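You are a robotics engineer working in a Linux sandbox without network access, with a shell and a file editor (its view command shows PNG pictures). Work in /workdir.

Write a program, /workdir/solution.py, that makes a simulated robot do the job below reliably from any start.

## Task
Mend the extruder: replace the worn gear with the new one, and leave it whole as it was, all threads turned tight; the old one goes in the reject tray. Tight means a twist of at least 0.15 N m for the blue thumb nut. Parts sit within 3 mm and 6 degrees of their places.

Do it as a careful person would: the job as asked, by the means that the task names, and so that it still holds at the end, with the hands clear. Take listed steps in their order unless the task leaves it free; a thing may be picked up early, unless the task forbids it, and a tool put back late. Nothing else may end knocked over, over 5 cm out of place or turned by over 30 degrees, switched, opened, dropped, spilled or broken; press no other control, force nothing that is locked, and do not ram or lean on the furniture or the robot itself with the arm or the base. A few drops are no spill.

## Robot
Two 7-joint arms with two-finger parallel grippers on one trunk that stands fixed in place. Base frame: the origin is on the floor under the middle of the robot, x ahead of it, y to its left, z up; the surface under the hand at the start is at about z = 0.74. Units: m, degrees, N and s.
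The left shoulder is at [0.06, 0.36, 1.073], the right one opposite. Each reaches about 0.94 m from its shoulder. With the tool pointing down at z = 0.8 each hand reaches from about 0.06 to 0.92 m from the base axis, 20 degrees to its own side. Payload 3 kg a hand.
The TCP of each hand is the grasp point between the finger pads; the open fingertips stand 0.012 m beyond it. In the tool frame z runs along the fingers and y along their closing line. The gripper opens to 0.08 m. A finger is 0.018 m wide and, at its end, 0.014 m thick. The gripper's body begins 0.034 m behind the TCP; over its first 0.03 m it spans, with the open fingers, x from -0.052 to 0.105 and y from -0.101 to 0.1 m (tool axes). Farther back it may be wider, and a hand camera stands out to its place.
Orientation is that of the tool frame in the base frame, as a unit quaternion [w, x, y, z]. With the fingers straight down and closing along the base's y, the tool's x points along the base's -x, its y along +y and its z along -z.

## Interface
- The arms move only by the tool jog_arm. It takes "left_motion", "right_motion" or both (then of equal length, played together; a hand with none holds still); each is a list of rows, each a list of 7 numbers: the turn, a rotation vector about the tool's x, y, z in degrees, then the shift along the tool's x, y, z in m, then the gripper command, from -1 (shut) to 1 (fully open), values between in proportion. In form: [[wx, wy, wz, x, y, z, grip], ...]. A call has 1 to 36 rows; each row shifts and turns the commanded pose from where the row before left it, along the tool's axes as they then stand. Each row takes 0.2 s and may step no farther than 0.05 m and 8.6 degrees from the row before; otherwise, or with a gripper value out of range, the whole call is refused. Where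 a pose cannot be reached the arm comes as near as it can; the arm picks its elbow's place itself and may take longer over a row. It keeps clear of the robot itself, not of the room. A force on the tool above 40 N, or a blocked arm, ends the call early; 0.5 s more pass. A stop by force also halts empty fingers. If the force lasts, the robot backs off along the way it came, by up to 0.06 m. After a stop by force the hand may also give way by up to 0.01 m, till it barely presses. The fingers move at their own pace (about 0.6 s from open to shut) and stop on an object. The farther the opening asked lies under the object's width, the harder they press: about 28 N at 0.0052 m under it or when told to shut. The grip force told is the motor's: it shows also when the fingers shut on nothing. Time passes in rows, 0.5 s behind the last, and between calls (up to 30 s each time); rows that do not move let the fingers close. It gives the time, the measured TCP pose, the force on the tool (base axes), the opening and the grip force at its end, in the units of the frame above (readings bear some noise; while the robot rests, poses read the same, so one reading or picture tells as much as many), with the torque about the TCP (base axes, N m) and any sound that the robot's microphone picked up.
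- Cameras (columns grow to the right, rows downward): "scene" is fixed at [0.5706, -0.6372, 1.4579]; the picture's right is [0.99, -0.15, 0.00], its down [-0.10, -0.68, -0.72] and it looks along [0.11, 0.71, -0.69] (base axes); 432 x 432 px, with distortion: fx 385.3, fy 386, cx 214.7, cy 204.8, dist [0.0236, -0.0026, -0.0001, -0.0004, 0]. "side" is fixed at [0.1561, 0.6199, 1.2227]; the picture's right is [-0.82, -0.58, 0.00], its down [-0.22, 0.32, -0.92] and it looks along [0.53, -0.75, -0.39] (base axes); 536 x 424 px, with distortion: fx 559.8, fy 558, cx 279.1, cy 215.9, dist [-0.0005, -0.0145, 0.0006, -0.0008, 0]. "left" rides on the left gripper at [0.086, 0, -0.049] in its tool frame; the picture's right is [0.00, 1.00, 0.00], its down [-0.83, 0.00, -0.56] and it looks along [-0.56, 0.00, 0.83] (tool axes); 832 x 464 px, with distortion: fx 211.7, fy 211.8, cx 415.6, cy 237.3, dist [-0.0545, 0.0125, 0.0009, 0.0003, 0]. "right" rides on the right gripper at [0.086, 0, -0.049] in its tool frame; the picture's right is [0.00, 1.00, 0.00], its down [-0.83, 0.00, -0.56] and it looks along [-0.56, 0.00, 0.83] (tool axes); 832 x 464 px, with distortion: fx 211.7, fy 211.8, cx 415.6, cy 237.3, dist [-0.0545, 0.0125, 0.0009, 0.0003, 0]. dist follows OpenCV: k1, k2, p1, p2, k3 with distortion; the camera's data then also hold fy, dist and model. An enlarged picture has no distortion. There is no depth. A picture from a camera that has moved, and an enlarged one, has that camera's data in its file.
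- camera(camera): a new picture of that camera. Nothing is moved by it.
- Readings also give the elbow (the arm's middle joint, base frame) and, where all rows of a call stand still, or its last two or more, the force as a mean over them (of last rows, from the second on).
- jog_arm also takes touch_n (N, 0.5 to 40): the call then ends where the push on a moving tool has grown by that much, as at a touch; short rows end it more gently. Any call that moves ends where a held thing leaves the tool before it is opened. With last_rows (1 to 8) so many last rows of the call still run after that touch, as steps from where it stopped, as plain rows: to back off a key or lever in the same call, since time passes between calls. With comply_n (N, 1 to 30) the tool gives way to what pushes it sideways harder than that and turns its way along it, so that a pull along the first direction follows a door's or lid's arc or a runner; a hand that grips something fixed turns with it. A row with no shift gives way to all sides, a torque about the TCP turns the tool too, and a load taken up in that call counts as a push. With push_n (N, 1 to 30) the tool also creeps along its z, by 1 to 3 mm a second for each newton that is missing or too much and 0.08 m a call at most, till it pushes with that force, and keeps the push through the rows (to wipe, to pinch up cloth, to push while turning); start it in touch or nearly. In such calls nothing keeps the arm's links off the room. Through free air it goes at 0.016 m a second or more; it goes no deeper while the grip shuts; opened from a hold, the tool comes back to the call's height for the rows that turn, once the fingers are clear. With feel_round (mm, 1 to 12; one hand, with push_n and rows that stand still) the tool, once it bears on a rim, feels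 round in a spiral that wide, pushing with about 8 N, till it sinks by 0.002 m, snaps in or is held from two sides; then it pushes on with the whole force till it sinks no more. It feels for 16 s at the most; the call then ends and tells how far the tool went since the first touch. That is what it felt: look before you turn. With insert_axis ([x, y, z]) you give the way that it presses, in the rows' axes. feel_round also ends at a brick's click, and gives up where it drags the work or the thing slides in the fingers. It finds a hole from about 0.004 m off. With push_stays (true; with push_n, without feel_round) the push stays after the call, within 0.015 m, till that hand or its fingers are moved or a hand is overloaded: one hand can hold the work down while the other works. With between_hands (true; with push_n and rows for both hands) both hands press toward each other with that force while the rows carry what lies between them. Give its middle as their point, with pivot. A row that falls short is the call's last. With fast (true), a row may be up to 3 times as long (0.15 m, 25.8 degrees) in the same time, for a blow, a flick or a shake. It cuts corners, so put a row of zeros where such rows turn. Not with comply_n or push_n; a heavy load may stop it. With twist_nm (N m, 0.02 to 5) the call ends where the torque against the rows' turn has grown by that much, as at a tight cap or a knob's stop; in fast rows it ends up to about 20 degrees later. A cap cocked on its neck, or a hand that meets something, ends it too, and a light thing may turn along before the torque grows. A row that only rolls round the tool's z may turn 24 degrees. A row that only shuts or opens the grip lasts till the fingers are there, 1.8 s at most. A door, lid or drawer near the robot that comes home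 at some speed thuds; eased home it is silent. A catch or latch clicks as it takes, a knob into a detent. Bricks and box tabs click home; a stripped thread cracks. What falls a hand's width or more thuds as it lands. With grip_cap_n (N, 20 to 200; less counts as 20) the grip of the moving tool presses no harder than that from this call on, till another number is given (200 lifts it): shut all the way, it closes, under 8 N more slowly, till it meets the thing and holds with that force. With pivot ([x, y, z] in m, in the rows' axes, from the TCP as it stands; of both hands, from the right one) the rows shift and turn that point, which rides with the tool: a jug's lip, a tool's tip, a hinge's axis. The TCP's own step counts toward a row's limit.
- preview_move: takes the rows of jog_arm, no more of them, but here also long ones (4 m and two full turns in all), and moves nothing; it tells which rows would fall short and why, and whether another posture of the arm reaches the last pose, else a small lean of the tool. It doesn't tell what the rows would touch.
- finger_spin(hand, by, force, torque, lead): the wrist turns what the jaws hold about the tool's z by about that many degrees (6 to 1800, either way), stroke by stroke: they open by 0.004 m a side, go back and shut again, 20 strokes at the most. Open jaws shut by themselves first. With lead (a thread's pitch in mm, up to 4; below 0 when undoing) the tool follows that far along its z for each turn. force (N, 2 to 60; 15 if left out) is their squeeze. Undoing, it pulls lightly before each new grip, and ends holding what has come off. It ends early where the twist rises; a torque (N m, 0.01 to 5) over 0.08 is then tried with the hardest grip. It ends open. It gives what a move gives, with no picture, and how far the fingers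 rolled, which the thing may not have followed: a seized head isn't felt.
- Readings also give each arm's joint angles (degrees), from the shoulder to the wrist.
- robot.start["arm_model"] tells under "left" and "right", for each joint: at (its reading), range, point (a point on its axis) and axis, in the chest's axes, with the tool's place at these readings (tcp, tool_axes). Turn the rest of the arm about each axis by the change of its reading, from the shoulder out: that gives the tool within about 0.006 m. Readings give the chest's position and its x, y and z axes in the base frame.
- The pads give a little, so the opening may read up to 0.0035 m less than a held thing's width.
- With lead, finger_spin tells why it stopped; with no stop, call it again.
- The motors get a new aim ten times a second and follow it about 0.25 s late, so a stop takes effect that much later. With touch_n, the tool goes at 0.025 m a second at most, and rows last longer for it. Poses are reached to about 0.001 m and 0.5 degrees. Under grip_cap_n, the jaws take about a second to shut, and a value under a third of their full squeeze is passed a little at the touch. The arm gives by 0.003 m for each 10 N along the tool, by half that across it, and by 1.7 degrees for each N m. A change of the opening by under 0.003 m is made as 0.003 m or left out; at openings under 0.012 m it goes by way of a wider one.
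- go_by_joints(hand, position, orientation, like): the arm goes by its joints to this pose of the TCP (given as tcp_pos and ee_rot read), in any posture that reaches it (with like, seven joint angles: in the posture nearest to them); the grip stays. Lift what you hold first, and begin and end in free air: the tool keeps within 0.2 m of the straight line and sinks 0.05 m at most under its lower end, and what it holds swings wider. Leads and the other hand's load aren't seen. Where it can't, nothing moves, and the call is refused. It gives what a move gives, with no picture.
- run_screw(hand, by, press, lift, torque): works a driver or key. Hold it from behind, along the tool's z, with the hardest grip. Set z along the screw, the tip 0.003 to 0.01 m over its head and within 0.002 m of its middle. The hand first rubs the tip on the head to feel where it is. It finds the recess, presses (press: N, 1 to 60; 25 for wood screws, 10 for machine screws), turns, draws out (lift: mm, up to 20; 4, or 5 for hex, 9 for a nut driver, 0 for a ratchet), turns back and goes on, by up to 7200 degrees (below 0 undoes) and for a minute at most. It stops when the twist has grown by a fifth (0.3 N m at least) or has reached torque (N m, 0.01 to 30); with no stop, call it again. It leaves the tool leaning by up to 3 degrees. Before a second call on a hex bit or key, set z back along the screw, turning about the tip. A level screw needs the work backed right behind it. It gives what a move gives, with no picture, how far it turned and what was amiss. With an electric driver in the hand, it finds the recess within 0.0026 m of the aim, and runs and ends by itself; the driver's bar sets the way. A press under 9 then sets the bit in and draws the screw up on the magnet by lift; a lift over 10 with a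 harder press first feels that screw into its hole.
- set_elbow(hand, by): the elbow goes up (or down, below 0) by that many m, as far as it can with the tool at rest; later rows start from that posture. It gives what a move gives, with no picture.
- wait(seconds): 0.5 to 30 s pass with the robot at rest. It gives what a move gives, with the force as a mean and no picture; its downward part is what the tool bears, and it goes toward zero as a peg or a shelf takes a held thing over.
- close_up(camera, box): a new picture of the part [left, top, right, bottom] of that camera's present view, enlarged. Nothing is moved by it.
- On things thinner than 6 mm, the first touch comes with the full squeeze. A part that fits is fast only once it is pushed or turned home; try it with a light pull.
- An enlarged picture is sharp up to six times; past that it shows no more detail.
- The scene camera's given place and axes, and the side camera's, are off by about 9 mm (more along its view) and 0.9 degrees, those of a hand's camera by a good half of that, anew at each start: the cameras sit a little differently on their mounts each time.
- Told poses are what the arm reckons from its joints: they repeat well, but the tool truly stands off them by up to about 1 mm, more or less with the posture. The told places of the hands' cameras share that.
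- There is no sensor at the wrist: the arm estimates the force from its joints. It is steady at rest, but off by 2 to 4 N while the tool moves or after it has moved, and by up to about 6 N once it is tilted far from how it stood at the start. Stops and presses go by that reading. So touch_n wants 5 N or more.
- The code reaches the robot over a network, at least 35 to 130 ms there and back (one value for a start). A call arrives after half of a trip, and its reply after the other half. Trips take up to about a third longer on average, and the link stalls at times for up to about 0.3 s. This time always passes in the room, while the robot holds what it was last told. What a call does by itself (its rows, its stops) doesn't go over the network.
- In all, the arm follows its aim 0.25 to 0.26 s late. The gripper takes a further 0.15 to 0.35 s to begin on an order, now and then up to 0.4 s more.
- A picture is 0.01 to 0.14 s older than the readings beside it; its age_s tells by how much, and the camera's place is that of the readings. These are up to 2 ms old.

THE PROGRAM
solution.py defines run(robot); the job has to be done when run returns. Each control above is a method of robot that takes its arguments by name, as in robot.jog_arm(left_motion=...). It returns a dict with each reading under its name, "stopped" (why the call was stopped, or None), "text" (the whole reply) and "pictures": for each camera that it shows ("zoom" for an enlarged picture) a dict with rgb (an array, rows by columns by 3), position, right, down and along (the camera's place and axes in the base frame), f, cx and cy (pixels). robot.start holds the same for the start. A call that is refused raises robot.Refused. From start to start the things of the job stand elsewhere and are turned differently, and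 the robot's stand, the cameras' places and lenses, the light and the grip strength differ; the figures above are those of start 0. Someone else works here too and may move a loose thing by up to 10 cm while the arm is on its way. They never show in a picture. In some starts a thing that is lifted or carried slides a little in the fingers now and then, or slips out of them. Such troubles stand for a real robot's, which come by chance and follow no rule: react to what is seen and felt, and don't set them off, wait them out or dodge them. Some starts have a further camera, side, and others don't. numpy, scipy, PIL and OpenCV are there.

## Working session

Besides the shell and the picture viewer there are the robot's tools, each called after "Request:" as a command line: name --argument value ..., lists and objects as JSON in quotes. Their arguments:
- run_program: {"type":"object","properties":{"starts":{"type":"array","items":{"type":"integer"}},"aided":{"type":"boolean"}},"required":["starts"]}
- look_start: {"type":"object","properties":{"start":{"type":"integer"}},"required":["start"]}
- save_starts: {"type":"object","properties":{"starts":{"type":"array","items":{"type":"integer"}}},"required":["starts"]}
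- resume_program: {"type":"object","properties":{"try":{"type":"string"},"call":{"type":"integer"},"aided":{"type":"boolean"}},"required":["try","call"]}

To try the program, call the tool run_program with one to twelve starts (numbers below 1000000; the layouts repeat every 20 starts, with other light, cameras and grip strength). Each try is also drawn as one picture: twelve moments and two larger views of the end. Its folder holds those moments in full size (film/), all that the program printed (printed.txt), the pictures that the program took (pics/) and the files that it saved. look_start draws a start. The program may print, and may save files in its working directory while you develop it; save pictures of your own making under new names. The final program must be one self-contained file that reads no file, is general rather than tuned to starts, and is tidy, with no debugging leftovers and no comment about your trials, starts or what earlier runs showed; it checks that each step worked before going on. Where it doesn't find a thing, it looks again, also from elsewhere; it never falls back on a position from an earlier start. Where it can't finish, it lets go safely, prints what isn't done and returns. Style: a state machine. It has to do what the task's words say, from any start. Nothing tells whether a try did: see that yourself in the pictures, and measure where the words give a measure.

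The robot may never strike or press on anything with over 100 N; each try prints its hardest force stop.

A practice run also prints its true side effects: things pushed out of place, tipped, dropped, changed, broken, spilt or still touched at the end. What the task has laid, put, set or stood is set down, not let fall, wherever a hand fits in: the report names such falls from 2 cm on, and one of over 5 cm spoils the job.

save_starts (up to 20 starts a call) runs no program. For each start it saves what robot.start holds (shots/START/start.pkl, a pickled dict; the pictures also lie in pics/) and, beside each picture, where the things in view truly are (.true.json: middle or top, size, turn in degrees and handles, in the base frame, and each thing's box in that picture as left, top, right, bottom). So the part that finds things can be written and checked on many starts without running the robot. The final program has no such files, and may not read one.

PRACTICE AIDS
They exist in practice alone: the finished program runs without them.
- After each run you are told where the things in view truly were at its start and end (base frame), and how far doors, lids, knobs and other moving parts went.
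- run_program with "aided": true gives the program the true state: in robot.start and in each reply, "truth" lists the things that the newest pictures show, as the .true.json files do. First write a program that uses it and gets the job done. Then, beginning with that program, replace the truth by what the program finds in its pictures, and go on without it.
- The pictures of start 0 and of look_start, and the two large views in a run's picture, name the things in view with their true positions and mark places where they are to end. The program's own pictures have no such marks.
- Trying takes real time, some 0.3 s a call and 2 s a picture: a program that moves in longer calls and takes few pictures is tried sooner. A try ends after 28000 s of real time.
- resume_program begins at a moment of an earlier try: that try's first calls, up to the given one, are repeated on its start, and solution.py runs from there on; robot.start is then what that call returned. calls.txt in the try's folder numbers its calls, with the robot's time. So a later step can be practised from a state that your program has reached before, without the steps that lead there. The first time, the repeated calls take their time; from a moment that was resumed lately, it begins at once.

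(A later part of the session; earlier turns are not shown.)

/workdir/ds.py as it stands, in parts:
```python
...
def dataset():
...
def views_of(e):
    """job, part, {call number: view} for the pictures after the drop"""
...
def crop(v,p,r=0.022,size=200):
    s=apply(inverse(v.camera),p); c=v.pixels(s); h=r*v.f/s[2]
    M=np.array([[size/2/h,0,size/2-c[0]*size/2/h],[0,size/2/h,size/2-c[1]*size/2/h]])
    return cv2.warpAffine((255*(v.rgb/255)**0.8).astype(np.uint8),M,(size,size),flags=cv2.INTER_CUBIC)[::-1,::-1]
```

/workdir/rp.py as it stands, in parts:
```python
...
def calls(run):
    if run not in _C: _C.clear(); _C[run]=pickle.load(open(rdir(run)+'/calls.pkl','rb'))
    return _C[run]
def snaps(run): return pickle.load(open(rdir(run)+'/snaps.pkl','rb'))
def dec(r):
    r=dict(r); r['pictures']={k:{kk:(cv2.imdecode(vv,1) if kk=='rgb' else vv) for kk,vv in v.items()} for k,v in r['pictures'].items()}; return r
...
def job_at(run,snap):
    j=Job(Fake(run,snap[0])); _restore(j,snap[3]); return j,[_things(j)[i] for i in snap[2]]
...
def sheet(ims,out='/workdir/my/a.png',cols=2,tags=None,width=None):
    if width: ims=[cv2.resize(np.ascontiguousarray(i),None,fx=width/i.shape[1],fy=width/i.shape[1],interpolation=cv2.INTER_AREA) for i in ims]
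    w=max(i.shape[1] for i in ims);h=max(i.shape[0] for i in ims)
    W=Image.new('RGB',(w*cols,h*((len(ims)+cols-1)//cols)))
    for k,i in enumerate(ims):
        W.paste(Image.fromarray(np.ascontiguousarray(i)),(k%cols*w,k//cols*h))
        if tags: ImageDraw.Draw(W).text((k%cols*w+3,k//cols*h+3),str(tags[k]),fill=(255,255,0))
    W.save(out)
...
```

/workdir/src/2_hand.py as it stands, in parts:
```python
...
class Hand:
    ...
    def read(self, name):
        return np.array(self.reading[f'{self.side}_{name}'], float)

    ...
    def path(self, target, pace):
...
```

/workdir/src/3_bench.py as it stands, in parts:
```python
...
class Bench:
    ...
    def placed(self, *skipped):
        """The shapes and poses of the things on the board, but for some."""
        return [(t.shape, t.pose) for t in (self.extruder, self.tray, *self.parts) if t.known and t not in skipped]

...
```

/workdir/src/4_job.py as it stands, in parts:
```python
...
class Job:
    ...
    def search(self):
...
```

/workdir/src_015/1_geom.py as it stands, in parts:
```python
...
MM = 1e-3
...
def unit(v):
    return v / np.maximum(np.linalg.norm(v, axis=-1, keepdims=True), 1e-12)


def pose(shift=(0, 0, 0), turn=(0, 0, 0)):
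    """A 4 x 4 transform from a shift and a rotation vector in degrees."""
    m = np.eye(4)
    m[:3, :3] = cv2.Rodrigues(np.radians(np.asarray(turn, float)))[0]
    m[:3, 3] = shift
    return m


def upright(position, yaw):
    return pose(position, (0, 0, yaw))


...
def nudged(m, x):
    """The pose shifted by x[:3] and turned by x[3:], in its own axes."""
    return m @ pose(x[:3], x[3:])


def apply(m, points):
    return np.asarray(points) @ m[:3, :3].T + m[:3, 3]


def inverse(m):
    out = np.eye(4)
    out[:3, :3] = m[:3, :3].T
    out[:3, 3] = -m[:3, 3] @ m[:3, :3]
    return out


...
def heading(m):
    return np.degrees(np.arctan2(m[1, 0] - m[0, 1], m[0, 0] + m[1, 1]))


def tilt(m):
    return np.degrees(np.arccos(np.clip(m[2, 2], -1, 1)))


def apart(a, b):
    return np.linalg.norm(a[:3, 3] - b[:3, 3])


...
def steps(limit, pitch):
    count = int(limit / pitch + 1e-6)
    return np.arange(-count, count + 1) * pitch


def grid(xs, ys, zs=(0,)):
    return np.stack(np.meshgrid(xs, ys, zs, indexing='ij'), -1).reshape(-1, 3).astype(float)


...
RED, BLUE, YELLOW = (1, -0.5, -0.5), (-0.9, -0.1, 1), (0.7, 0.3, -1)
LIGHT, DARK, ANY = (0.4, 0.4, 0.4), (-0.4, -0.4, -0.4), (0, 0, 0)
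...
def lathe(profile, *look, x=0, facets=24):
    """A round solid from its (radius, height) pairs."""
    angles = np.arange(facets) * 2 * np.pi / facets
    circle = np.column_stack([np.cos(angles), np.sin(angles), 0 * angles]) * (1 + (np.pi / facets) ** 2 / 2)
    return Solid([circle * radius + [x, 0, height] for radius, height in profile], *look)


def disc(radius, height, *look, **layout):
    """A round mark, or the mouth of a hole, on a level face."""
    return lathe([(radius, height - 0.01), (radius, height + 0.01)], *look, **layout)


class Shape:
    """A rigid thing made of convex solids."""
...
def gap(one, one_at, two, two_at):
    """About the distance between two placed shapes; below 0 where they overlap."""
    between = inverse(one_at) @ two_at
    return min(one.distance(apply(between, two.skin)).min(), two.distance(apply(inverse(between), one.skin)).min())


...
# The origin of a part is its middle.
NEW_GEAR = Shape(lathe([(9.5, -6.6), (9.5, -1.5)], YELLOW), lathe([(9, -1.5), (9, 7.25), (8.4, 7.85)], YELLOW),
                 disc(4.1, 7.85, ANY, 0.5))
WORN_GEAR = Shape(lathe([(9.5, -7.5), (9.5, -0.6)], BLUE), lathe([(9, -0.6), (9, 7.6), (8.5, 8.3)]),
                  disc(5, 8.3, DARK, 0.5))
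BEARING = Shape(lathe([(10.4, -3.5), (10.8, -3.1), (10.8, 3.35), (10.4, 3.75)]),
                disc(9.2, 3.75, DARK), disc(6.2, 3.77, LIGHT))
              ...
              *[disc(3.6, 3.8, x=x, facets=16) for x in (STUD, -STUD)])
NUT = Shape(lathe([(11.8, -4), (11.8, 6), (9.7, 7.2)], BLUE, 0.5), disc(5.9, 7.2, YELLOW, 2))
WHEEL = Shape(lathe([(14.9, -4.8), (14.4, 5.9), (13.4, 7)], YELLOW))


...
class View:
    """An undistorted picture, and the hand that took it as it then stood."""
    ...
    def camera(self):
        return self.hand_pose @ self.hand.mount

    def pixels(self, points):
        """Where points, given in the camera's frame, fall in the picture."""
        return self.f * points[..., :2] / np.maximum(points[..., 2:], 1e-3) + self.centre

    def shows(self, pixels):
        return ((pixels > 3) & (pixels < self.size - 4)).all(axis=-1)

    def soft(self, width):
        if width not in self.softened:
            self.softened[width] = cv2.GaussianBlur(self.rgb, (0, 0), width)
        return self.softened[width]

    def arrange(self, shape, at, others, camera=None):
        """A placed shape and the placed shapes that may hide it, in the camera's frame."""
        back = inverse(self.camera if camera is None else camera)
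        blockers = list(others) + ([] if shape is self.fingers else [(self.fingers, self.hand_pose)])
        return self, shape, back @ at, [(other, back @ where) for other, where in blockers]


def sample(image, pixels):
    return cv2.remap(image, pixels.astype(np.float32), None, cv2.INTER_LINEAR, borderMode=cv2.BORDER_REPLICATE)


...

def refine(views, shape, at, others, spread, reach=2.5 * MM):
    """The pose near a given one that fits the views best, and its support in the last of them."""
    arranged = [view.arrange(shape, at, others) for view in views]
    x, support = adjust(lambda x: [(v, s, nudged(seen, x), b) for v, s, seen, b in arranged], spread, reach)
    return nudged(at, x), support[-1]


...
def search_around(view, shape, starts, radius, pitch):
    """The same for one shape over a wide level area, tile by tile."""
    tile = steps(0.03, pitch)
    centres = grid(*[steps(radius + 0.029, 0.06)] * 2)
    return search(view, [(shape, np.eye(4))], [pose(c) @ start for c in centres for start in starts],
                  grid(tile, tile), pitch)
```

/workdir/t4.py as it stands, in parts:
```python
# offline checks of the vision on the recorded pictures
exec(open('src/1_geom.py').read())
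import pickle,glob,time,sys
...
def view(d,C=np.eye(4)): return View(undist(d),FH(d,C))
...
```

View /workdir/my/a.png

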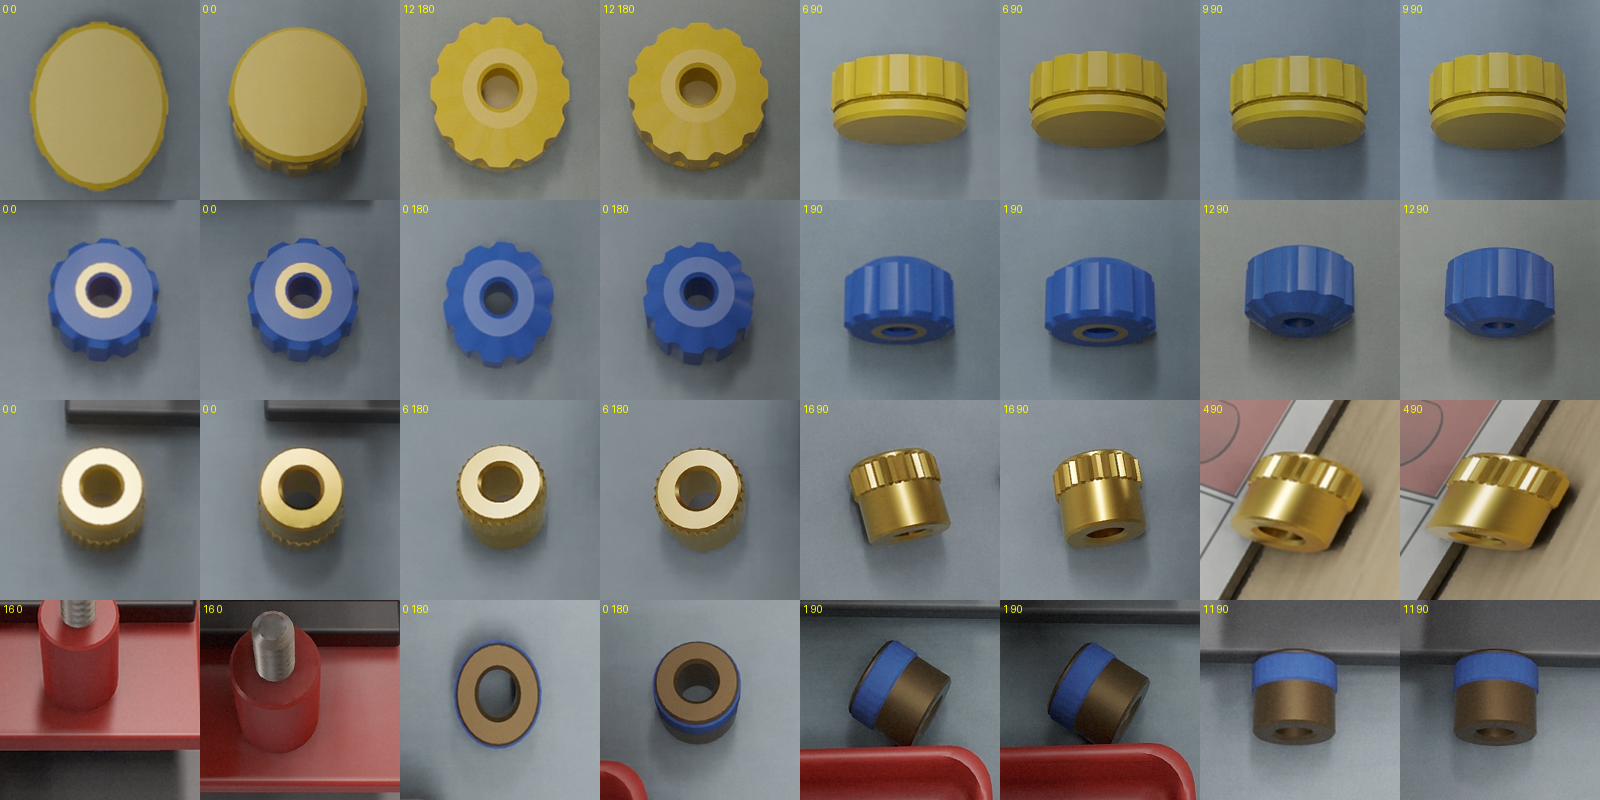

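```bash
cd /workdir && python3 - <<'E'
def sub(f,a,b,n=1):
    s=open(f).read(); assert s.count(a)==n,(f,a,s.count(a)); open(f,'w').write(s.replace(a,b))
f='src/1_geom.py'
sub(f,'''def disc(radius, height, *look, **layout):
    """A round mark, or the mouth of a hole, on a level face."""
''','''def disc(radius, height, *look, **layout):
    """A round mark, or the mouth of a hole, on a top or bottom face."""
''')
sub(f,'''NEW_GEAR = Shape(lathe([(9.5, -6.6), (9.5, -1.5)], YELLOW), lathe([(9, -1.5), (9, 7.25), (8.4, 7.85)], YELLOW),
                 disc(4.1, 7.85, ANY, 0.5))
WORN_GEAR = Shape(lathe([(9.5, -7.5), (9.5, -0.6)], BLUE), lathe([(9, -0.6), (9, 7.6), (8.5, 8.3)]),
                  disc(5, 8.3, DARK, 0.5))
''','''NEW_GEAR = Shape(lathe([(8.3, -7.85), (9.5, -6.6), (9.5, -1.5)], YELLOW),
                 lathe([(9, -1.5), (9, 7.25), (8.4, 7.85)], YELLOW), *[disc(4.1, z, ANY, 0.5) for z in (7.85, -7.85)])
WORN_GEAR = Shape(lathe([(9.5, -7.5), (9.5, -0.6)], BLUE), lathe([(9, -0.6), (9, 7.6), (8.5, 8.3)]),
                  *[disc(5, z, DARK, 0.5) for z in (8.3, -7.5)])
''')
sub(f,'''NUT = Shape(lathe([(11.8, -4), (11.8, 6), (9.7, 7.2)], BLUE, 0.5), disc(5.9, 7.2, YELLOW, 2))
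WHEEL = Shape(lathe([(14.9, -4.8), (14.4, 5.9), (13.4, 7)], YELLOW))
''','''NUT = Shape(lathe([(7.2, -7), (11.8, -4), (11.8, 6), (9.7, 7.2)], BLUE, 0.5), disc(5.9, 7.2, YELLOW, 2),
            disc(7.2, -7, LIGHT), disc(3.3, -7.02, DARK))
WHEEL = Shape(lathe([(8.2, -7), (14.9, -4.8), (14.4, 5.9), (13.4, 7)], YELLOW), disc(4.3, -7, DARK, 2))
''')
sub(f,'''def refine(views, shape, at, others, spread, reach=2.5 * MM):
    """The pose near a given one that fits the views best, and its support in the last of them."""
    arranged = [view.arrange(shape, at, others) for view in views]
    x, support = adjust(lambda x: [(v, s, nudged(seen, x), b) for v, s, seen, b in arranged], spread, reach)
    return nudged(at, x), support[-1]
''','''def refine(views, shape, at, others, spread, reach=2.5 * MM, frame=np.eye(4)):
    """The pose near a given one that fits the views best, and its mean support.

    spread is that of the shifts along the frame's axes and of the turns about them.
    """
    arranged = [view.arrange(shape, at, others) for view in views]
    own_axes = np.kron(np.eye(2), at[:3, :3].T @ frame[:3, :3])
    x, supports = adjust(lambda x: [(v, s, nudged(seen, own_axes @ x), b) for v, s, seen, b in arranged], spread, reach)
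    return nudged(at, own_axes @ x), np.mean(supports)
''')
E
cat > v1.py <<'E'
from ds import *
import sys
adjust=_adjust if False else __import__('rp')._adjust
import rp; rp.adjust=rp._adjust
def lying(part, tilts, pitch):
    out=[]
    for t in tilts:
        ways=[0] if part.round and t%180==0 else np.arange(0,360 if t%180 else 180,pitch)
        out+=[upright((0,0,0),w)@pose(turn=(t,0,0)) for w in ways]
    return out
def resting(shape,att,point):
    return pose(point-[0,0,apply(att,shape.corners)[:,2].min()])@att
D=dataset()
for e in D[int(sys.argv[1])::2]:
    j,part,V=views_of(e); t0=time.time()
    v=V[0]; p=np.array([*part.pose[:2,3],j.bench.level])
    if abs(e['centre']-p)[:2].max()>0.14 or not v.shows(v.pixels(apply(inverse(v.camera),e['centre']))): print(e['run'][4:],e['name'],'out of view'); continue
    A=lying(part,(0,90,180),45) if part.round else lying(part,(0,),6)
    G=search_around(v,part.shape,[resting(part.shape,a,p) for a in A],0.15,2.5*MM)
    others=j.bench.placed(part)
    C=[]
    for s,at in G[:60]:
        if all(apart(at,c)>0.015 for _,c in C) and all(gap(part.shape,at,*o)>-3*MM for o in others): C.append((s,at))
    rank=[i for i,(s,at) in enumerate(C) if np.linalg.norm(at[:2,3]-e['centre'][:2])<0.013]
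    print(e['run'][4:],e['name'],e['tilt'],'z',round((e['centre'][2]-p[2])*1e3),'rank',rank[:1],'score',[round(C[r][0],2) for r in rank[:1]],'others',[round(s,2) for i,(s,_) in enumerate(C[:4]) if i not in rank],'%.1fs'%(time.time()-t0),flush=True)
E
(python3 v1.py 0 > my/v1a.txt 2>&1 &  python3 v1.py 1 > my/v1b.txt 2>&1; wait); cat my/v1a.txt my/v1b.txt | sed 's/np.float..(\([0-9.]*\))/\1/g' | sort -k2,4
```

```text
start1 bearing 0 z 3 rank [1] score [0.95] others [0.95, 0.92, 0.66] 1.0s
start9 bearing 0 z 3 rank [0] score [0.94] others [0.85, 0.84, 0.76] 1.0s
start11 bearing 10 z 16 rank [0] score [0.91] others [0.91, 0.88, 0.66] 1.0s
start4 bearing 139 z 9 rank [0] score [0.99] others [0.98, 0.97, 0.89] 0.9s
start16 bearing 180 z 3 rank [1] score [0.9] others [0.97, 0.86, 0.84] 1.0s
start2 bearing 180 z 3 rank [2] score [0.86] others [0.95, 0.95, 0.58] 0.9s
start6 bearing 180 z 2 rank [1] score [0.86] others [0.94, 0.77, 0.62] 0.9s
start12 bearing 33 z 8 rank [3] score [0.86] others [1.0, 0.97, 0.92] 1.0s
start14 bearing out of view
start4 cover 0 z 4 rank [0] score [0.93] others [0.53, 0.49, 0.48] 6.0s
start6 cover 0 z 4 rank [0] score [0.9] others [0.57, 0.49, 0.43] 6.4s
start11 cover 10 z 14 rank [0] score [0.93] others [0.71, 0.56, 0.52] 6.1s
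start8 cover 10 z 14 rank [0] score [0.9] others [0.68, 0.61, 0.47] 6.1s
start1 cover 13 z 13 rank [0] score [0.94] others [0.72, 0.64, 0.49] 6.5s
start16 cover 24 z 11 rank [0] score [0.91] others [0.6, 0.51, 0.46] 6.2s
start12 cover 26 z 11 rank [0] score [0.8] others [0.63, 0.59, 0.49] 6.1s
start2 cover 30 z 13 rank [0] score [0.82] others [0.57, 0.47, 0.45] 6.1s
start0 cover 33 z 13 rank [0] score [0.71] others [0.66, 0.58, 0.54] 6.3s
start9 cover 35 z 14 rank [0] score [0.85] others [0.57, 0.53, 0.47] 6.1s
start14 cover 9 z 12 rank [0] score [0.87] others [0.71, 0.63, 0.51] 6.2s
start0 feed whee 0 z 7 rank [0] score [1.0] others [0.29, 0.27, 0.27] 1.3s
start11 feed whee 0 z 7 rank [0] score [1.0] others [0.32, 0.31, 0.29] 1.2s
start2 feed whee 0 z 7 rank [0] score [1.0] others [0.4, 0.35, 0.34] 1.2s
start4 feed whee 0 z 7 rank [0] score [1.0] others [0.33, 0.33, 0.32] 1.5s
start8 feed whee 0 z 7 rank [0] score [1.0] others [0.3, 0.3, 0.25] 1.2s
start12 feed whee 180 z 7 rank [0] score [1.0] others [0.34, 0.3, 0.29] 1.2s
start14 feed whee 180 z 6 rank [0] score [1.0] others [0.28, 0.27] 1.2s
start15 feed whee 180 z 7 rank [0] score [1.0] others [0.43, 0.35, 0.32] 1.2s
start16 feed whee 180 z 7 rank [0] score [1.0] others [0.35, 0.33, 0.31] 1.2s
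start6 feed whee 90 z 15 rank [0] score [1.0] others [0.29, 0.28, 0.28] 1.2s
start9 feed whee 90 z 15 rank [0] score [1.0] others [0.3, 0.29, 0.29] 1.2s
start0 new gear 0 z 7 rank [0] score [0.86] others [0.47, 0.38, 0.29] 1.2s
start6 new gear 180 z 8 rank [0] score [1.0] others [0.79, 0.65, 0.24] 1.2s
start16 new gear 90 z 9 rank [0] score [0.92] others [0.62, 0.52, 0.41] 1.2s
start4 new gear out of view
start0 thumb nut 0 z 7 rank [0] score [1.0] others [0.97, 0.24, 0.23] 1.2s
start11 thumb nut 0 z 7 rank [0] score [0.99] others [0.37, 0.32, 0.31] 1.2s
start14 thumb nut 0 z 6 rank [0] score [1.0] others [0.47, 0.46, 0.44] 1.2s
start4 thumb nut 0 z 7 rank [0] score [1.0] others [0.48, 0.46, 0.38] 1.2s
start6 thumb nut 0 z 7 rank [0] score [1.0] others [0.96, 0.51, 0.39] 1.2s
start8 thumb nut 0 z 7 rank [0] score [1.0] others [0.42, 0.25, 0.24] 1.2s
start8 thumb nut 0 z 7 rank [0] score [1.0] others [0.99, 0.39, 0.29] 1.2s
start0 thumb nut 180 z 7 rank [0] score [0.93] others [0.3, 0.3, 0.29] 1.9s
start1 thumb nut 180 z 7 rank [0] score [0.98] others [0.61, 0.3, 0.28] 1.2s
start2 thumb nut 180 z 7 rank [0] score [0.99] others [0.42, 0.37, 0.37] 1.2s
start4 thumb nut 180 z 7 rank [1] score [0.97] others [1.0, 0.46, 0.38] 1.2s
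start6 thumb nut 180 z 7 rank [0] score [0.92] others [0.52, 0.42, 0.38] 1.3s
start1 thumb nut 90 z 12 rank [0] score [0.6] others [0.35, 0.27, 0.25] 1.3s
start12 thumb nut 90 z 11 rank [0] score [0.65] others [0.55, 0.45, 0.43] 1.2s
start12 thumb nut 90 z 12 rank [0] score [0.65] others [0.46, 0.42, 0.41] 1.2s
start15 thumb nut 90 z 12 rank [0] score [0.59] others [0.48, 0.43, 0.43] 1.2s
start16 thumb nut 90 z 12 rank [0] score [0.72] others [0.58, 0.45, 0.39] 1.2s
start2 thumb nut 90 z 12 rank [1] score [0.58] others [1.0, 0.41, 0.39] 1.2s
start9 thumb nut 90 z 12 rank [0] score [0.59] others [0.54, 0.54, 0.39] 1.2s
start11 thumb nut out of view
start14 thumb nut out of view
start15 thumb nut out of view
start16 thumb nut out of view
start9 thumb nut out of view
start16 worn gear 0 z 17 rank [] score [] others [0.55, 0.51, 0.46, 0.43] 1.2s
start2 worn gear 0 z 7 rank [0] score [0.65] others [0.56, 0.46] 1.2s
start0 worn gear 180 z 7 rank [0] score [0.61] others [0.55, 0.44, 0.29] 1.3s
start9 worn gear 180 z 7 rank [0] score [0.62] others [0.5, 0.4, 0.39] 1.2s
start1 worn gear 90 z 9 rank [0] score [0.76] others [0.51, 0.46] 1.2s
start11 worn gear 90 z 9 rank [0] score [0.88] others [0.55, 0.38, 0.3] 1.2s
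start12 worn gear 90 z 9 rank [0] score [0.81] others [0.5, 0.38, 0.38] 1.2s
start15 worn gear 90 z 9 rank [0] score [0.87] others [0.55, 0.38, 0.36] 1.2s
start4 worn gear 90 z 9 rank [0] score [0.73] others [0.55, 0.4, 0.28] 1.2s
start6 worn gear 90 z 9 rank [0] score [0.85] others [0.55, 0.43, 0.31] 1.2s
start8 worn gear 90 z 8 rank [0] score [0.74] others [0.55, 0.47, 0.41] 1.2s
```

```bash
cd /workdir && cat > v2.py <<'E'
from ds import *
import sys
import rp; rp.adjust=rp._adjust
def lying(part, tilts, pitch):
    out=[]
    for t in tilts:
        ways=[0] if part.round and t%180==0 else np.arange(0,360 if t%180 else 180,pitch)
        out+=[upright((0,0,0),w)@pose(turn=(t,0,0)) for w in ways]
    return out
def resting(shape,att,point):
    return pose(point-[0,0,apply(att,shape.corners)[:,2].min()])@att
FLIP=pose(turn=(180,0,0))
D=dataset()
out=[]
for e in D[int(sys.argv[1])::2]:
    j,part,V=views_of(e); t0=time.time()
    if len(V)<5: continue
    sym=part.name in('bearing','cover')
    v=V[2]; others=j.bench.placed(part); shape=part.shape
    # stage 1 stand-in: on the ray through the truth, at board level, 2 mm off
    eye=v.camera[:3,3]; zc=j.bench.level+part.height/2+0.002
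    c=eye+(e['centre']-eye)*(zc-eye[2])/(e['centre'][2]-eye[2])+[0.002,-0.002,0]
    if part.round: A=lying(part,(0,30,90) if sym else (0,30,90,150,180),30)
    else:
        a=search(v,[(shape,np.eye(4))],[pose(c)@a for a in lying(part,(0,),6)],grid(*[steps(7*MM,2.5*MM)]*2),2.5*MM)[0][1]
        c=a[:3,3]; A=[upright((0,0,0),heading(a)+y)@pose(turn=(r,p,0)) for y in steps(3,3) for r in steps(30,15) for p in steps(10,10)]
    around=steps(6*MM,1.2*MM)
    G=[at for s,at in search(v,[(shape,np.eye(4))],[pose(c)@a for a in A],grid(around,around),1.2*MM,others)[:5]]
    if not sym: G+=[g@FLIP for g in G[:2]]
    F=[refine([v],shape,g,others,[3*MM]*3+[8]*3) for g in G]
    s1=max(s for _,s in F)
    R=[]
    for at,s in F:
        ray=unit(at[:3,3]-eye)
        g=search(V[3],[(shape,np.eye(4))],[at],np.outer(steps(0.03,1*MM),ray),1.5*MM,others)[0][1]
        g,_=refine([v,V[3]],shape,g,others,[3*MM]*3+[8]*3)
        R.append(refine([v,V[3]],shape,g,others,[3*MM]*3+[8]*3,1.5*MM))
    R.sort(key=lambda r:-r[1]); at,s=R[0]
    rival=[r[1] for r in R if r[0][:3,2]@at[:3,2]<0.8]
    tt=min(e['tilt'],180-e['tilt']) if sym else e['tilt']
    print(e['name'],e['tilt'],e['run'][4:],'tilt %.0f'%tilt(at),'err',np.round((at[:3,3]-e['centre'])*1e3,1),'s1 %.2f s %.2f'%(s1,s),'rival',np.round(rival[:1],2),'%.1fs'%(time.time()-t0),'BAD' if abs(tilt(at)-tt)>8 or np.linalg.norm(at[:3,3]-e['centre'])>0.003 else '',flush=True)
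E
(python3 v2.py 0 > my/v1a.txt 2>&1 &  python3 v2.py 1 > my/v1b.txt 2>&1; wait); cat my/v1a.txt my/v1b.txt | sort
```

```text
bearing 0 start1 tilt 4 err [-0.2  0.2  2.3] s1 0.82 s 0.88 rival [0.65] 0.3s 
bearing 0 start9 tilt 41 err [-1.4 -0.8  5.8] s1 0.83 s 0.75 rival [0.71] 0.2s BAD
bearing 10 start11 tilt 21 err [-0.7  0.5 -0.7] s1 0.95 s 0.82 rival [0.7] 0.3s BAD
bearing 139 start4 tilt 41 err [-0.5 -0.2  1.1] s1 1.00 s 0.97 rival [0.7] 0.3s 
bearing 180 start14 tilt 1 err [-0.   1.   2.2] s1 0.93 s 0.81 rival [0.75] 0.2s 
bearing 180 start16 tilt 95 err [-0.4  0.7  1.8] s1 0.83 s 0.76 rival [0.72] 0.3s BAD
bearing 180 start2 tilt 1 err [-0.1  0.2 -0.3] s1 0.85 s 0.91 rival [0.75] 0.3s 
bearing 180 start6 tilt 13 err [-0.  -1.4 -1.7] s1 0.89 s 0.91 rival [0.66] 0.2s BAD
bearing 33 start12 tilt 34 err [ 0.9 -0.1  1.4] s1 0.94 s 0.95 rival [0.73] 0.3s 
cover 0 start4 tilt 1 err [ 0.3 -0.5  0.4] s1 0.99 s 0.93 rival [] 0.6s 
cover 0 start6 tilt 2 err [-0.2 -0.2  0.8] s1 0.99 s 0.98 rival [] 0.6s 
cover 10 start11 tilt 9 err [-0.   0.1 -0.6] s1 1.00 s 0.99 rival [] 0.6s 
cover 10 start8 tilt 10 err [ 0.2  0.5 -0.8] s1 0.99 s 1.00 rival [] 0.9s 
cover 13 start1 tilt 14 err [ 0.4 -0.4  0.9] s1 0.97 s 0.95 rival [] 0.6s 
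cover 24 start16 tilt 24 err [ 0.3 -0.8  0. ] s1 0.99 s 1.00 rival [] 0.6s 
cover 26 start12 tilt 27 err [ 0.6 -0.8  1.4] s1 1.00 s 1.00 rival [] 0.6s 
cover 30 start2 tilt 31 err [ 0.1  0.4 -0.4] s1 0.93 s 1.00 rival [] 0.6s 
cover 33 start0 tilt 33 err [ 0.1  0.1 -0. ] s1 1.00 s 1.00 rival [0.31] 0.6s 
cover 35 start9 tilt 37 err [-0.4  0.9  1. ] s1 0.96 s 0.99 rival [0.53] 0.9s 
cover 9 start14 tilt 9 err [-0.   0.3  1.6] s1 1.00 s 1.00 rival [] 0.6s 
feed whee 0 start0 tilt 2 err [0.2 0.6 1.7] s1 1.00 s 0.93 rival [0.82] 0.4s 
feed whee 0 start11 tilt 1 err [0.5 0.1 0.7] s1 0.93 s 0.92 rival [0.79] 0.4s 
feed whee 0 start2 tilt 2 err [0.1 0.6 0.2] s1 0.93 s 0.93 rival [0.52] 0.4s 
feed whee 0 start4 tilt 2 err [ 0.8 -0.4 -0.1] s1 0.92 s 0.93 rival [0.8] 0.4s 
feed whee 0 start8 tilt 1 err [0.4 1.3 0.7] s1 0.93 s 0.92 rival [0.83] 0.4s 
feed whee 180 start12 tilt 178 err [-0.2 -0.3  2. ] s1 0.90 s 0.90 rival [0.78] 0.4s 
feed whee 180 start14 tilt 178 err [ 0.5 -0.   0.7] s1 0.89 s 0.95 rival [0.76] 0.4s 
feed whee 180 start15 tilt 178 err [-0.   0.2 -0.5] s1 0.89 s 0.95 rival [0.88] 0.4s 
feed whee 180 start16 tilt 179 err [ 0.5  0.5 -1.8] s1 0.88 s 0.96 rival [0.81] 0.4s 
feed whee 90 start6 tilt 90 err [-0.2 -0.1  1.5] s1 1.00 s 0.99 rival [0.63] 0.4s 
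feed whee 90 start9 tilt 90 err [0.2 0.6 1.4] s1 1.00 s 0.98 rival [0.65] 0.7s 
new gear 0 start0 tilt 179 err [-0.1 -0.1 -0.7] s1 0.89 s 0.82 rival [0.81] 0.3s BAD
new gear 180 start6 tilt 179 err [-0.9  0.3  1.4] s1 0.91 s 0.91 rival [0.88] 0.4s 
new gear 90 start16 tilt 89 err [ 0.1 -0.2  1.2] s1 0.76 s 0.67 rival [0.58] 0.3s 
new gear 90 start4 tilt 90 err [ 0.1  0.6 -0.2] s1 0.84 s 0.94 rival [0.73] 0.3s 
thumb nut 0 start0 tilt 1 err [-0.8  0.3  0.4] s1 0.92 s 0.94 rival [0.61] 0.4s 
thumb nut 0 start11 tilt 2 err [0.3 0.2 0.2] s1 0.95 s 0.95 rival [0.6] 0.5s 
thumb nut 0 start14 tilt 0 err [-0.4 -0.4  1.1] s1 0.93 s 0.95 rival [0.61] 0.5s 
thumb nut 0 start14 tilt 4 err [ 0.2 -0.5  1.2] s1 0.97 s 0.85 rival [0.61] 0.4s 
thumb nut 0 start4 tilt 1 err [ 0.7 -0.8 -0.2] s1 0.91 s 0.94 rival [0.54] 0.5s 
thumb nut 0 start6 tilt 1 err [-0.7  0.8  2.9] s1 0.92 s 0.92 rival [0.57] 0.5s BAD
thumb nut 0 start8 tilt 0 err [0.1 0.6 0.9] s1 0.88 s 0.93 rival [0.61] 0.5s 
thumb nut 0 start8 tilt 1 err [-0.4  1.7  1. ] s1 0.94 s 0.94 rival [0.66] 0.8s 
thumb nut 0 start9 tilt 0 err [0.4 1.3 1.5] s1 0.95 s 0.93 rival [0.65] 0.8s 
thumb nut 180 start0 tilt 177 err [0.3 0.4 0.2] s1 0.84 s 0.90 rival [0.53] 0.5s 
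thumb nut 180 start1 tilt 178 err [ 0.1 -0.6  1.2] s1 0.88 s 0.87 rival [0.47] 0.6s 
thumb nut 180 start15 tilt 180 err [0.5 0.6 0.2] s1 0.71 s 0.76 rival [0.5] 0.4s 
thumb nut 180 start2 tilt 178 err [ 0.2 -0.4 -0.3] s1 0.87 s 0.88 rival [0.47] 0.5s 
thumb nut 180 start4 tilt 178 err [ 0.6  0.3 -0.3] s1 0.92 s 0.88 rival [0.54] 0.5s 
thumb nut 180 start6 tilt 178 err [-0.2 -0.4  1.7] s1 0.89 s 0.91 rival [0.54] 0.5s 
thumb nut 28 start11 tilt 28 err [ 0.4 -0.2 -0.5] s1 0.93 s 0.95 rival [0.62] 0.5s 
thumb nut 90 start1 tilt 89 err [0.1 0.3 1.3] s1 0.95 s 0.85 rival [0.63] 0.5s 
thumb nut 90 start12 tilt 90 err [-0.2 -0.1  2.4] s1 0.75 s 0.75 rival [0.69] 0.5s 
thumb nut 90 start12 tilt 90 err [0.5 0.4 0.9] s1 1.00 s 0.95 rival [0.72] 0.5s 
thumb nut 90 start15 tilt 90 err [0.5 1.1 1.2] s1 0.97 s 0.88 rival [0.69] 0.5s 
thumb nut 90 start16 tilt 90 err [ 0.5 -0.   0.1] s1 0.82 s 0.87 rival [0.64] 0.5s 
thumb nut 90 start16 tilt 90 err [ 0.5 -0.4  0.5] s1 0.91 s 0.92 rival [0.67] 0.5s 
thumb nut 90 start2 tilt 88 err [0.2 0.6 0.3] s1 0.74 s 0.78 rival [0.69] 0.5s 
thumb nut 90 start9 tilt 89 err [-0.1  1.1  1.1] s1 0.97 s 0.90 rival [0.66] 0.5s 
worn gear 0 start16 tilt 31 err [ -2.4 -16.1  20.5] s1 0.16 s 0.13 rival [0.06] 0.2s BAD
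worn gear 0 start2 tilt 1 err [0.2 0.6 2. ] s1 1.00 s 1.00 rival [0.95] 0.3s 
worn gear 180 start0 tilt 178 err [-0.3  1.1  1.7] s1 1.00 s 0.97 rival [0.93] 0.3s 
worn gear 180 start9 tilt 3 err [1.2 0.8 3.4] s1 1.00 s 0.95 rival [0.89] 0.6s BAD
worn gear 90 start1 tilt 90 err [-0.1  1.3 -0.3] s1 0.91 s 0.85 rival [0.66] 0.3s 
worn gear 90 start11 tilt 90 err [-0.8  0.5  1.1] s1 0.89 s 0.82 rival [0.62] 0.3s 
worn gear 90 start12 tilt 90 err [-0.2  1.   1.2] s1 0.90 s 0.91 rival [0.58] 0.3s 
worn gear 90 start15 tilt 90 err [0.1 0.1 1. ] s1 0.92 s 0.83 rival [0.65] 0.3s 
worn gear 90 start4 tilt 88 err [-0.6  0.3 -0.1] s1 0.90 s 0.87 rival [0.64] 0.3s 
worn gear 90 start6 tilt 93 err [0.1 0.  1.7] s1 0.94 s 0.84 rival [0.58] 0.4s 
worn gear 90 start8 tilt 90 err [0.4 0.6 3. ] s1 0.93 s 0.86 rival [0.74] 0.5s BAD
```

```bash
cd /workdir && python3 - <<'E'
from ds import *
D=dataset()
ims=[];tags=[]
for e in D:
    if e['name'] in('bearing','new gear'):
        j,p,V=views_of(e)
        for v in V[2:5]: ims.append(crop(v,e['centre'],0.017,180)); tags.append(f"{e['run'][9:]} {e['tilt']}")
sheet(ims,cols=9,tags=tags)
E
```

```text
(no output)
```

View /workdir/my/a.png

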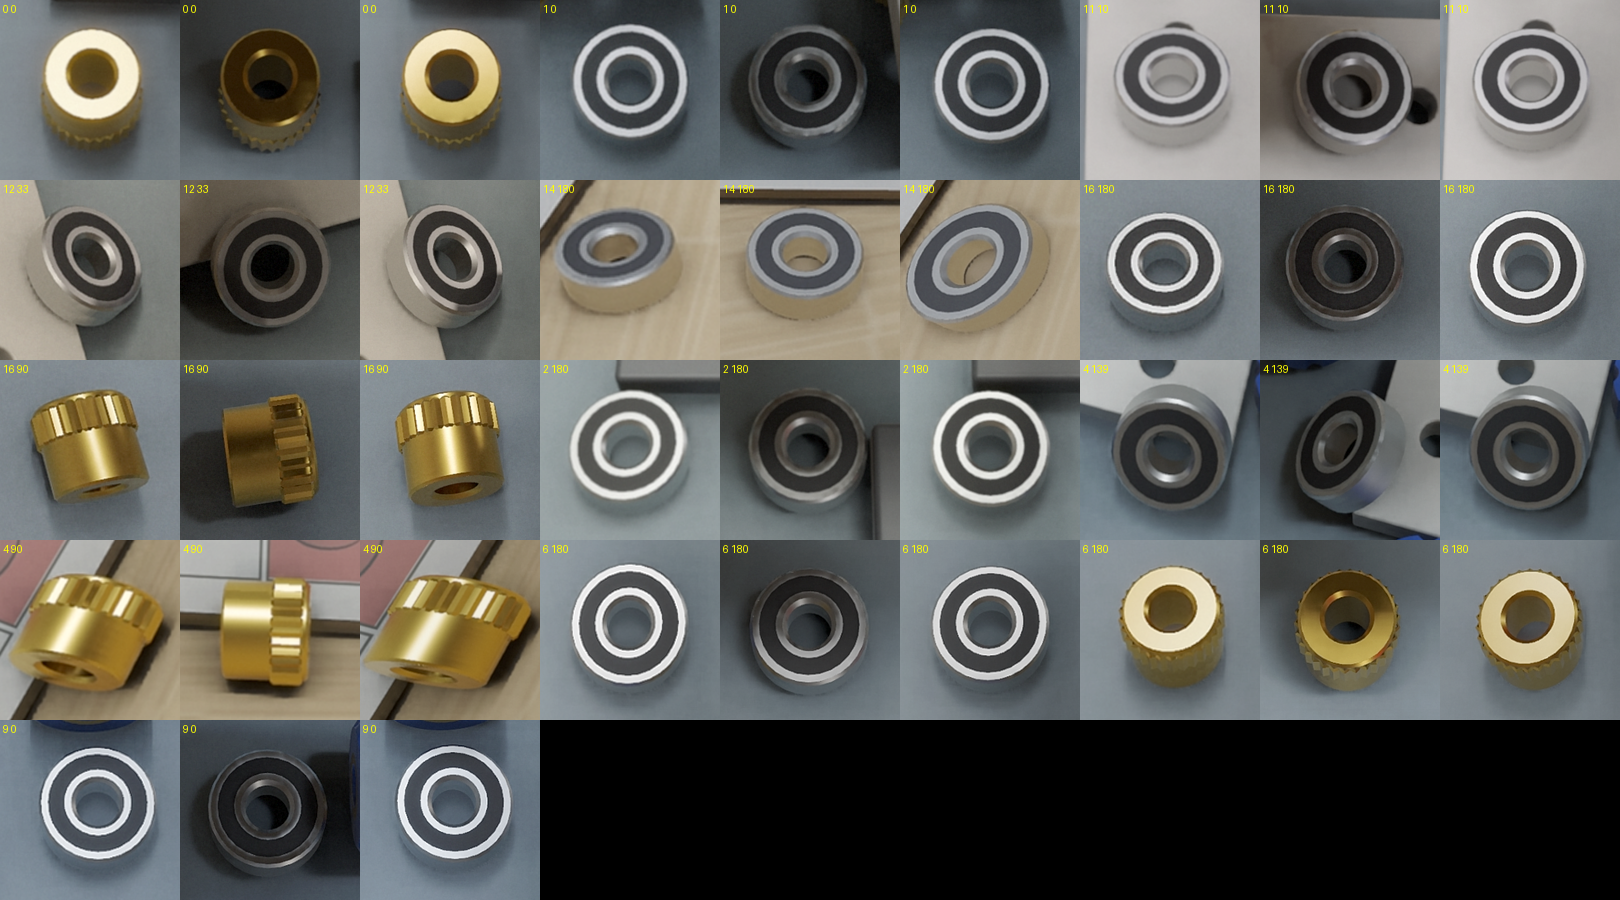

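```bash
cd /workdir && grep -l -i "preview" runs/*/calls.txt runs/*/printed.txt 2>/dev/null | head -3; grep -h -i -A6 "preview\|would fall" runs/00[1-3]*/printed.txt | cut -c1-300 | head -20; cat > v3.py <<'E'
from ds import *
import rp; rp.adjust=rp._adjust
def ripple(view, at, radius, height):
    eye = apply(inverse(at), view.camera[:3,3])
    angles = np.arctan2(eye[1], eye[0]) + np.radians(steps(60, 1.5))
    ring = np.column_stack([radius*np.cos(angles), radius*np.sin(angles), height+0*angles])
    levels = np.log(sample(view.soft(0.75), view.pixels(apply(inverse(view.camera) @ at, ring))[None]).sum(axis=2)+30)[0]
    return np.median(abs(levels[10:] - 2*levels[5:-5] + levels[:-10]))
for e in dataset():
    if e['name']!='new gear': continue
    j,part,V=views_of(e)
    for v in V[2:5]:
        A=[upright(e['centre'],w)@pose(turn=(90 if e['tilt']==90 else 0,0,0)) for w in (range(0,360,15) if e['tilt']==90 else [0])]
        g=search(v,[(part.shape,np.eye(4))],A,grid(*[steps(3*MM,1*MM)]*2),1*MM)[0][1]
        at,s=refine([v],part.shape,g,[],[2*MM,2*MM,0.3*MM,0,0,8])
        print(e['run'],e['tilt'],'s %.2f'%s,[round(float(ripple(v,at,9.2*MM,z*MM)),3) for z in (-4,4)])
for d in sorted(glob.glob('runs/015_*')):
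    run=os.path.basename(d)
    for s in snaps(run):
        if s[1] in('spot','see_loose') and s[2]==[9]:
            j,(part,)=job_at(run,s); L=calls(run)
            if L[s[0]+1][0]!='close_up': continue
            v=View(dec(L[s[0]+1][2])['pictures']['zoom'],j.hand)
            t=[t for t in L[s[0]+1][2]['truth'] if t['name']=='new gear']
            if not t: continue
            g=search(v,[(part.shape,np.eye(4))],[pose(t[0]['centre'])],grid(*[steps(3*MM,1*MM)]*2),1*MM)[0][1]
            at,sup=refine([v],part.shape,g,[],[2*MM,2*MM,0.3*MM,0,0,0])
            d_=v.camera[:3,3]-at[:3,3]
            print(run,s[1],'elev %.0f s %.2f'%(np.degrees(np.arcsin(unit(d_)[2])),sup),[round(float(ripple(v,at,9.2*MM,z*MM)),3) for z in (-4,4)])
E
python3 v3.py
```

```text
016_start0 0 s 0.74 [0.147, 0.016]
016_start0 0 s 0.90 [0.094, 0.021]
016_start0 0 s 0.80 [0.127, 0.027]
016_start16 90 s 0.76 [0.111, 0.043]
016_start16 90 s 0.92 [0.506, 0.098]
016_start16 90 s 0.76 [0.085, 0.581]
016_start4 90 s 0.87 [0.453, 0.082]
016_start4 90 s 0.98 [0.293, 0.1]
016_start4 90 s 0.84 [0.423, 0.085]
016_start6 180 s 0.87 [0.043, 0.04]
016_start6 180 s 0.86 [0.024, 0.222]
016_start6 180 s 0.88 [0.016, 0.063]
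015_start18 spot elev 63 s 0.75 [0.048, 0.021]
015_start19 spot elev 58 s 0.85 [0.088, 0.011]
015_start19 see_loose elev 53 s 0.92 [0.083, 0.016]
015_start21 spot elev 60 s 0.86 [0.058, 0.013]
015_start24 spot elev 52 s 0.86 [0.079, 0.025]
015_start24 see_loose elev 51 s 0.96 [0.061, 0.033]
015_start26 spot elev 63 s 0.78 [0.073, 0.017]
015_start26 see_loose elev 53 s 0.91 [0.179, 0.031]
015_start31 spot elev 58 s 0.83 [0.101, 0.022]
015_start31 see_loose elev 50 s 0.92 [0.118, 0.046]
015_start32 spot elev 56 s 0.86 [0.044, 0.013]
015_start32 see_loose elev 52 s 0.90 [0.185, 0.028]
015_start34 spot elev 71 s 0.70 [0.191, 0.044]
015_start34 see_loose elev 51 s 0.91 [0.133, 0.039]
015_start35 spot elev 53 s 0.84 [0.074, 0.024]
015_start35 see_loose elev 50 s 0.93 [0.198, 0.031]
015_start36 spot elev 61 s 0.85 [0.063, 0.034]
015_start36 see_loose elev 51 s 0.93 [0.107, 0.027]
015_start38 spot elev 62 s 0.81 [0.066, 0.013]
015_start38 see_loose elev 51 s 0.90 [0.07, 0.015]
015_start39 spot elev 57 s 0.83 [0.119, 0.021]
015_start39 see_loose elev 50 s 0.90 [0.076, 0.024]
```

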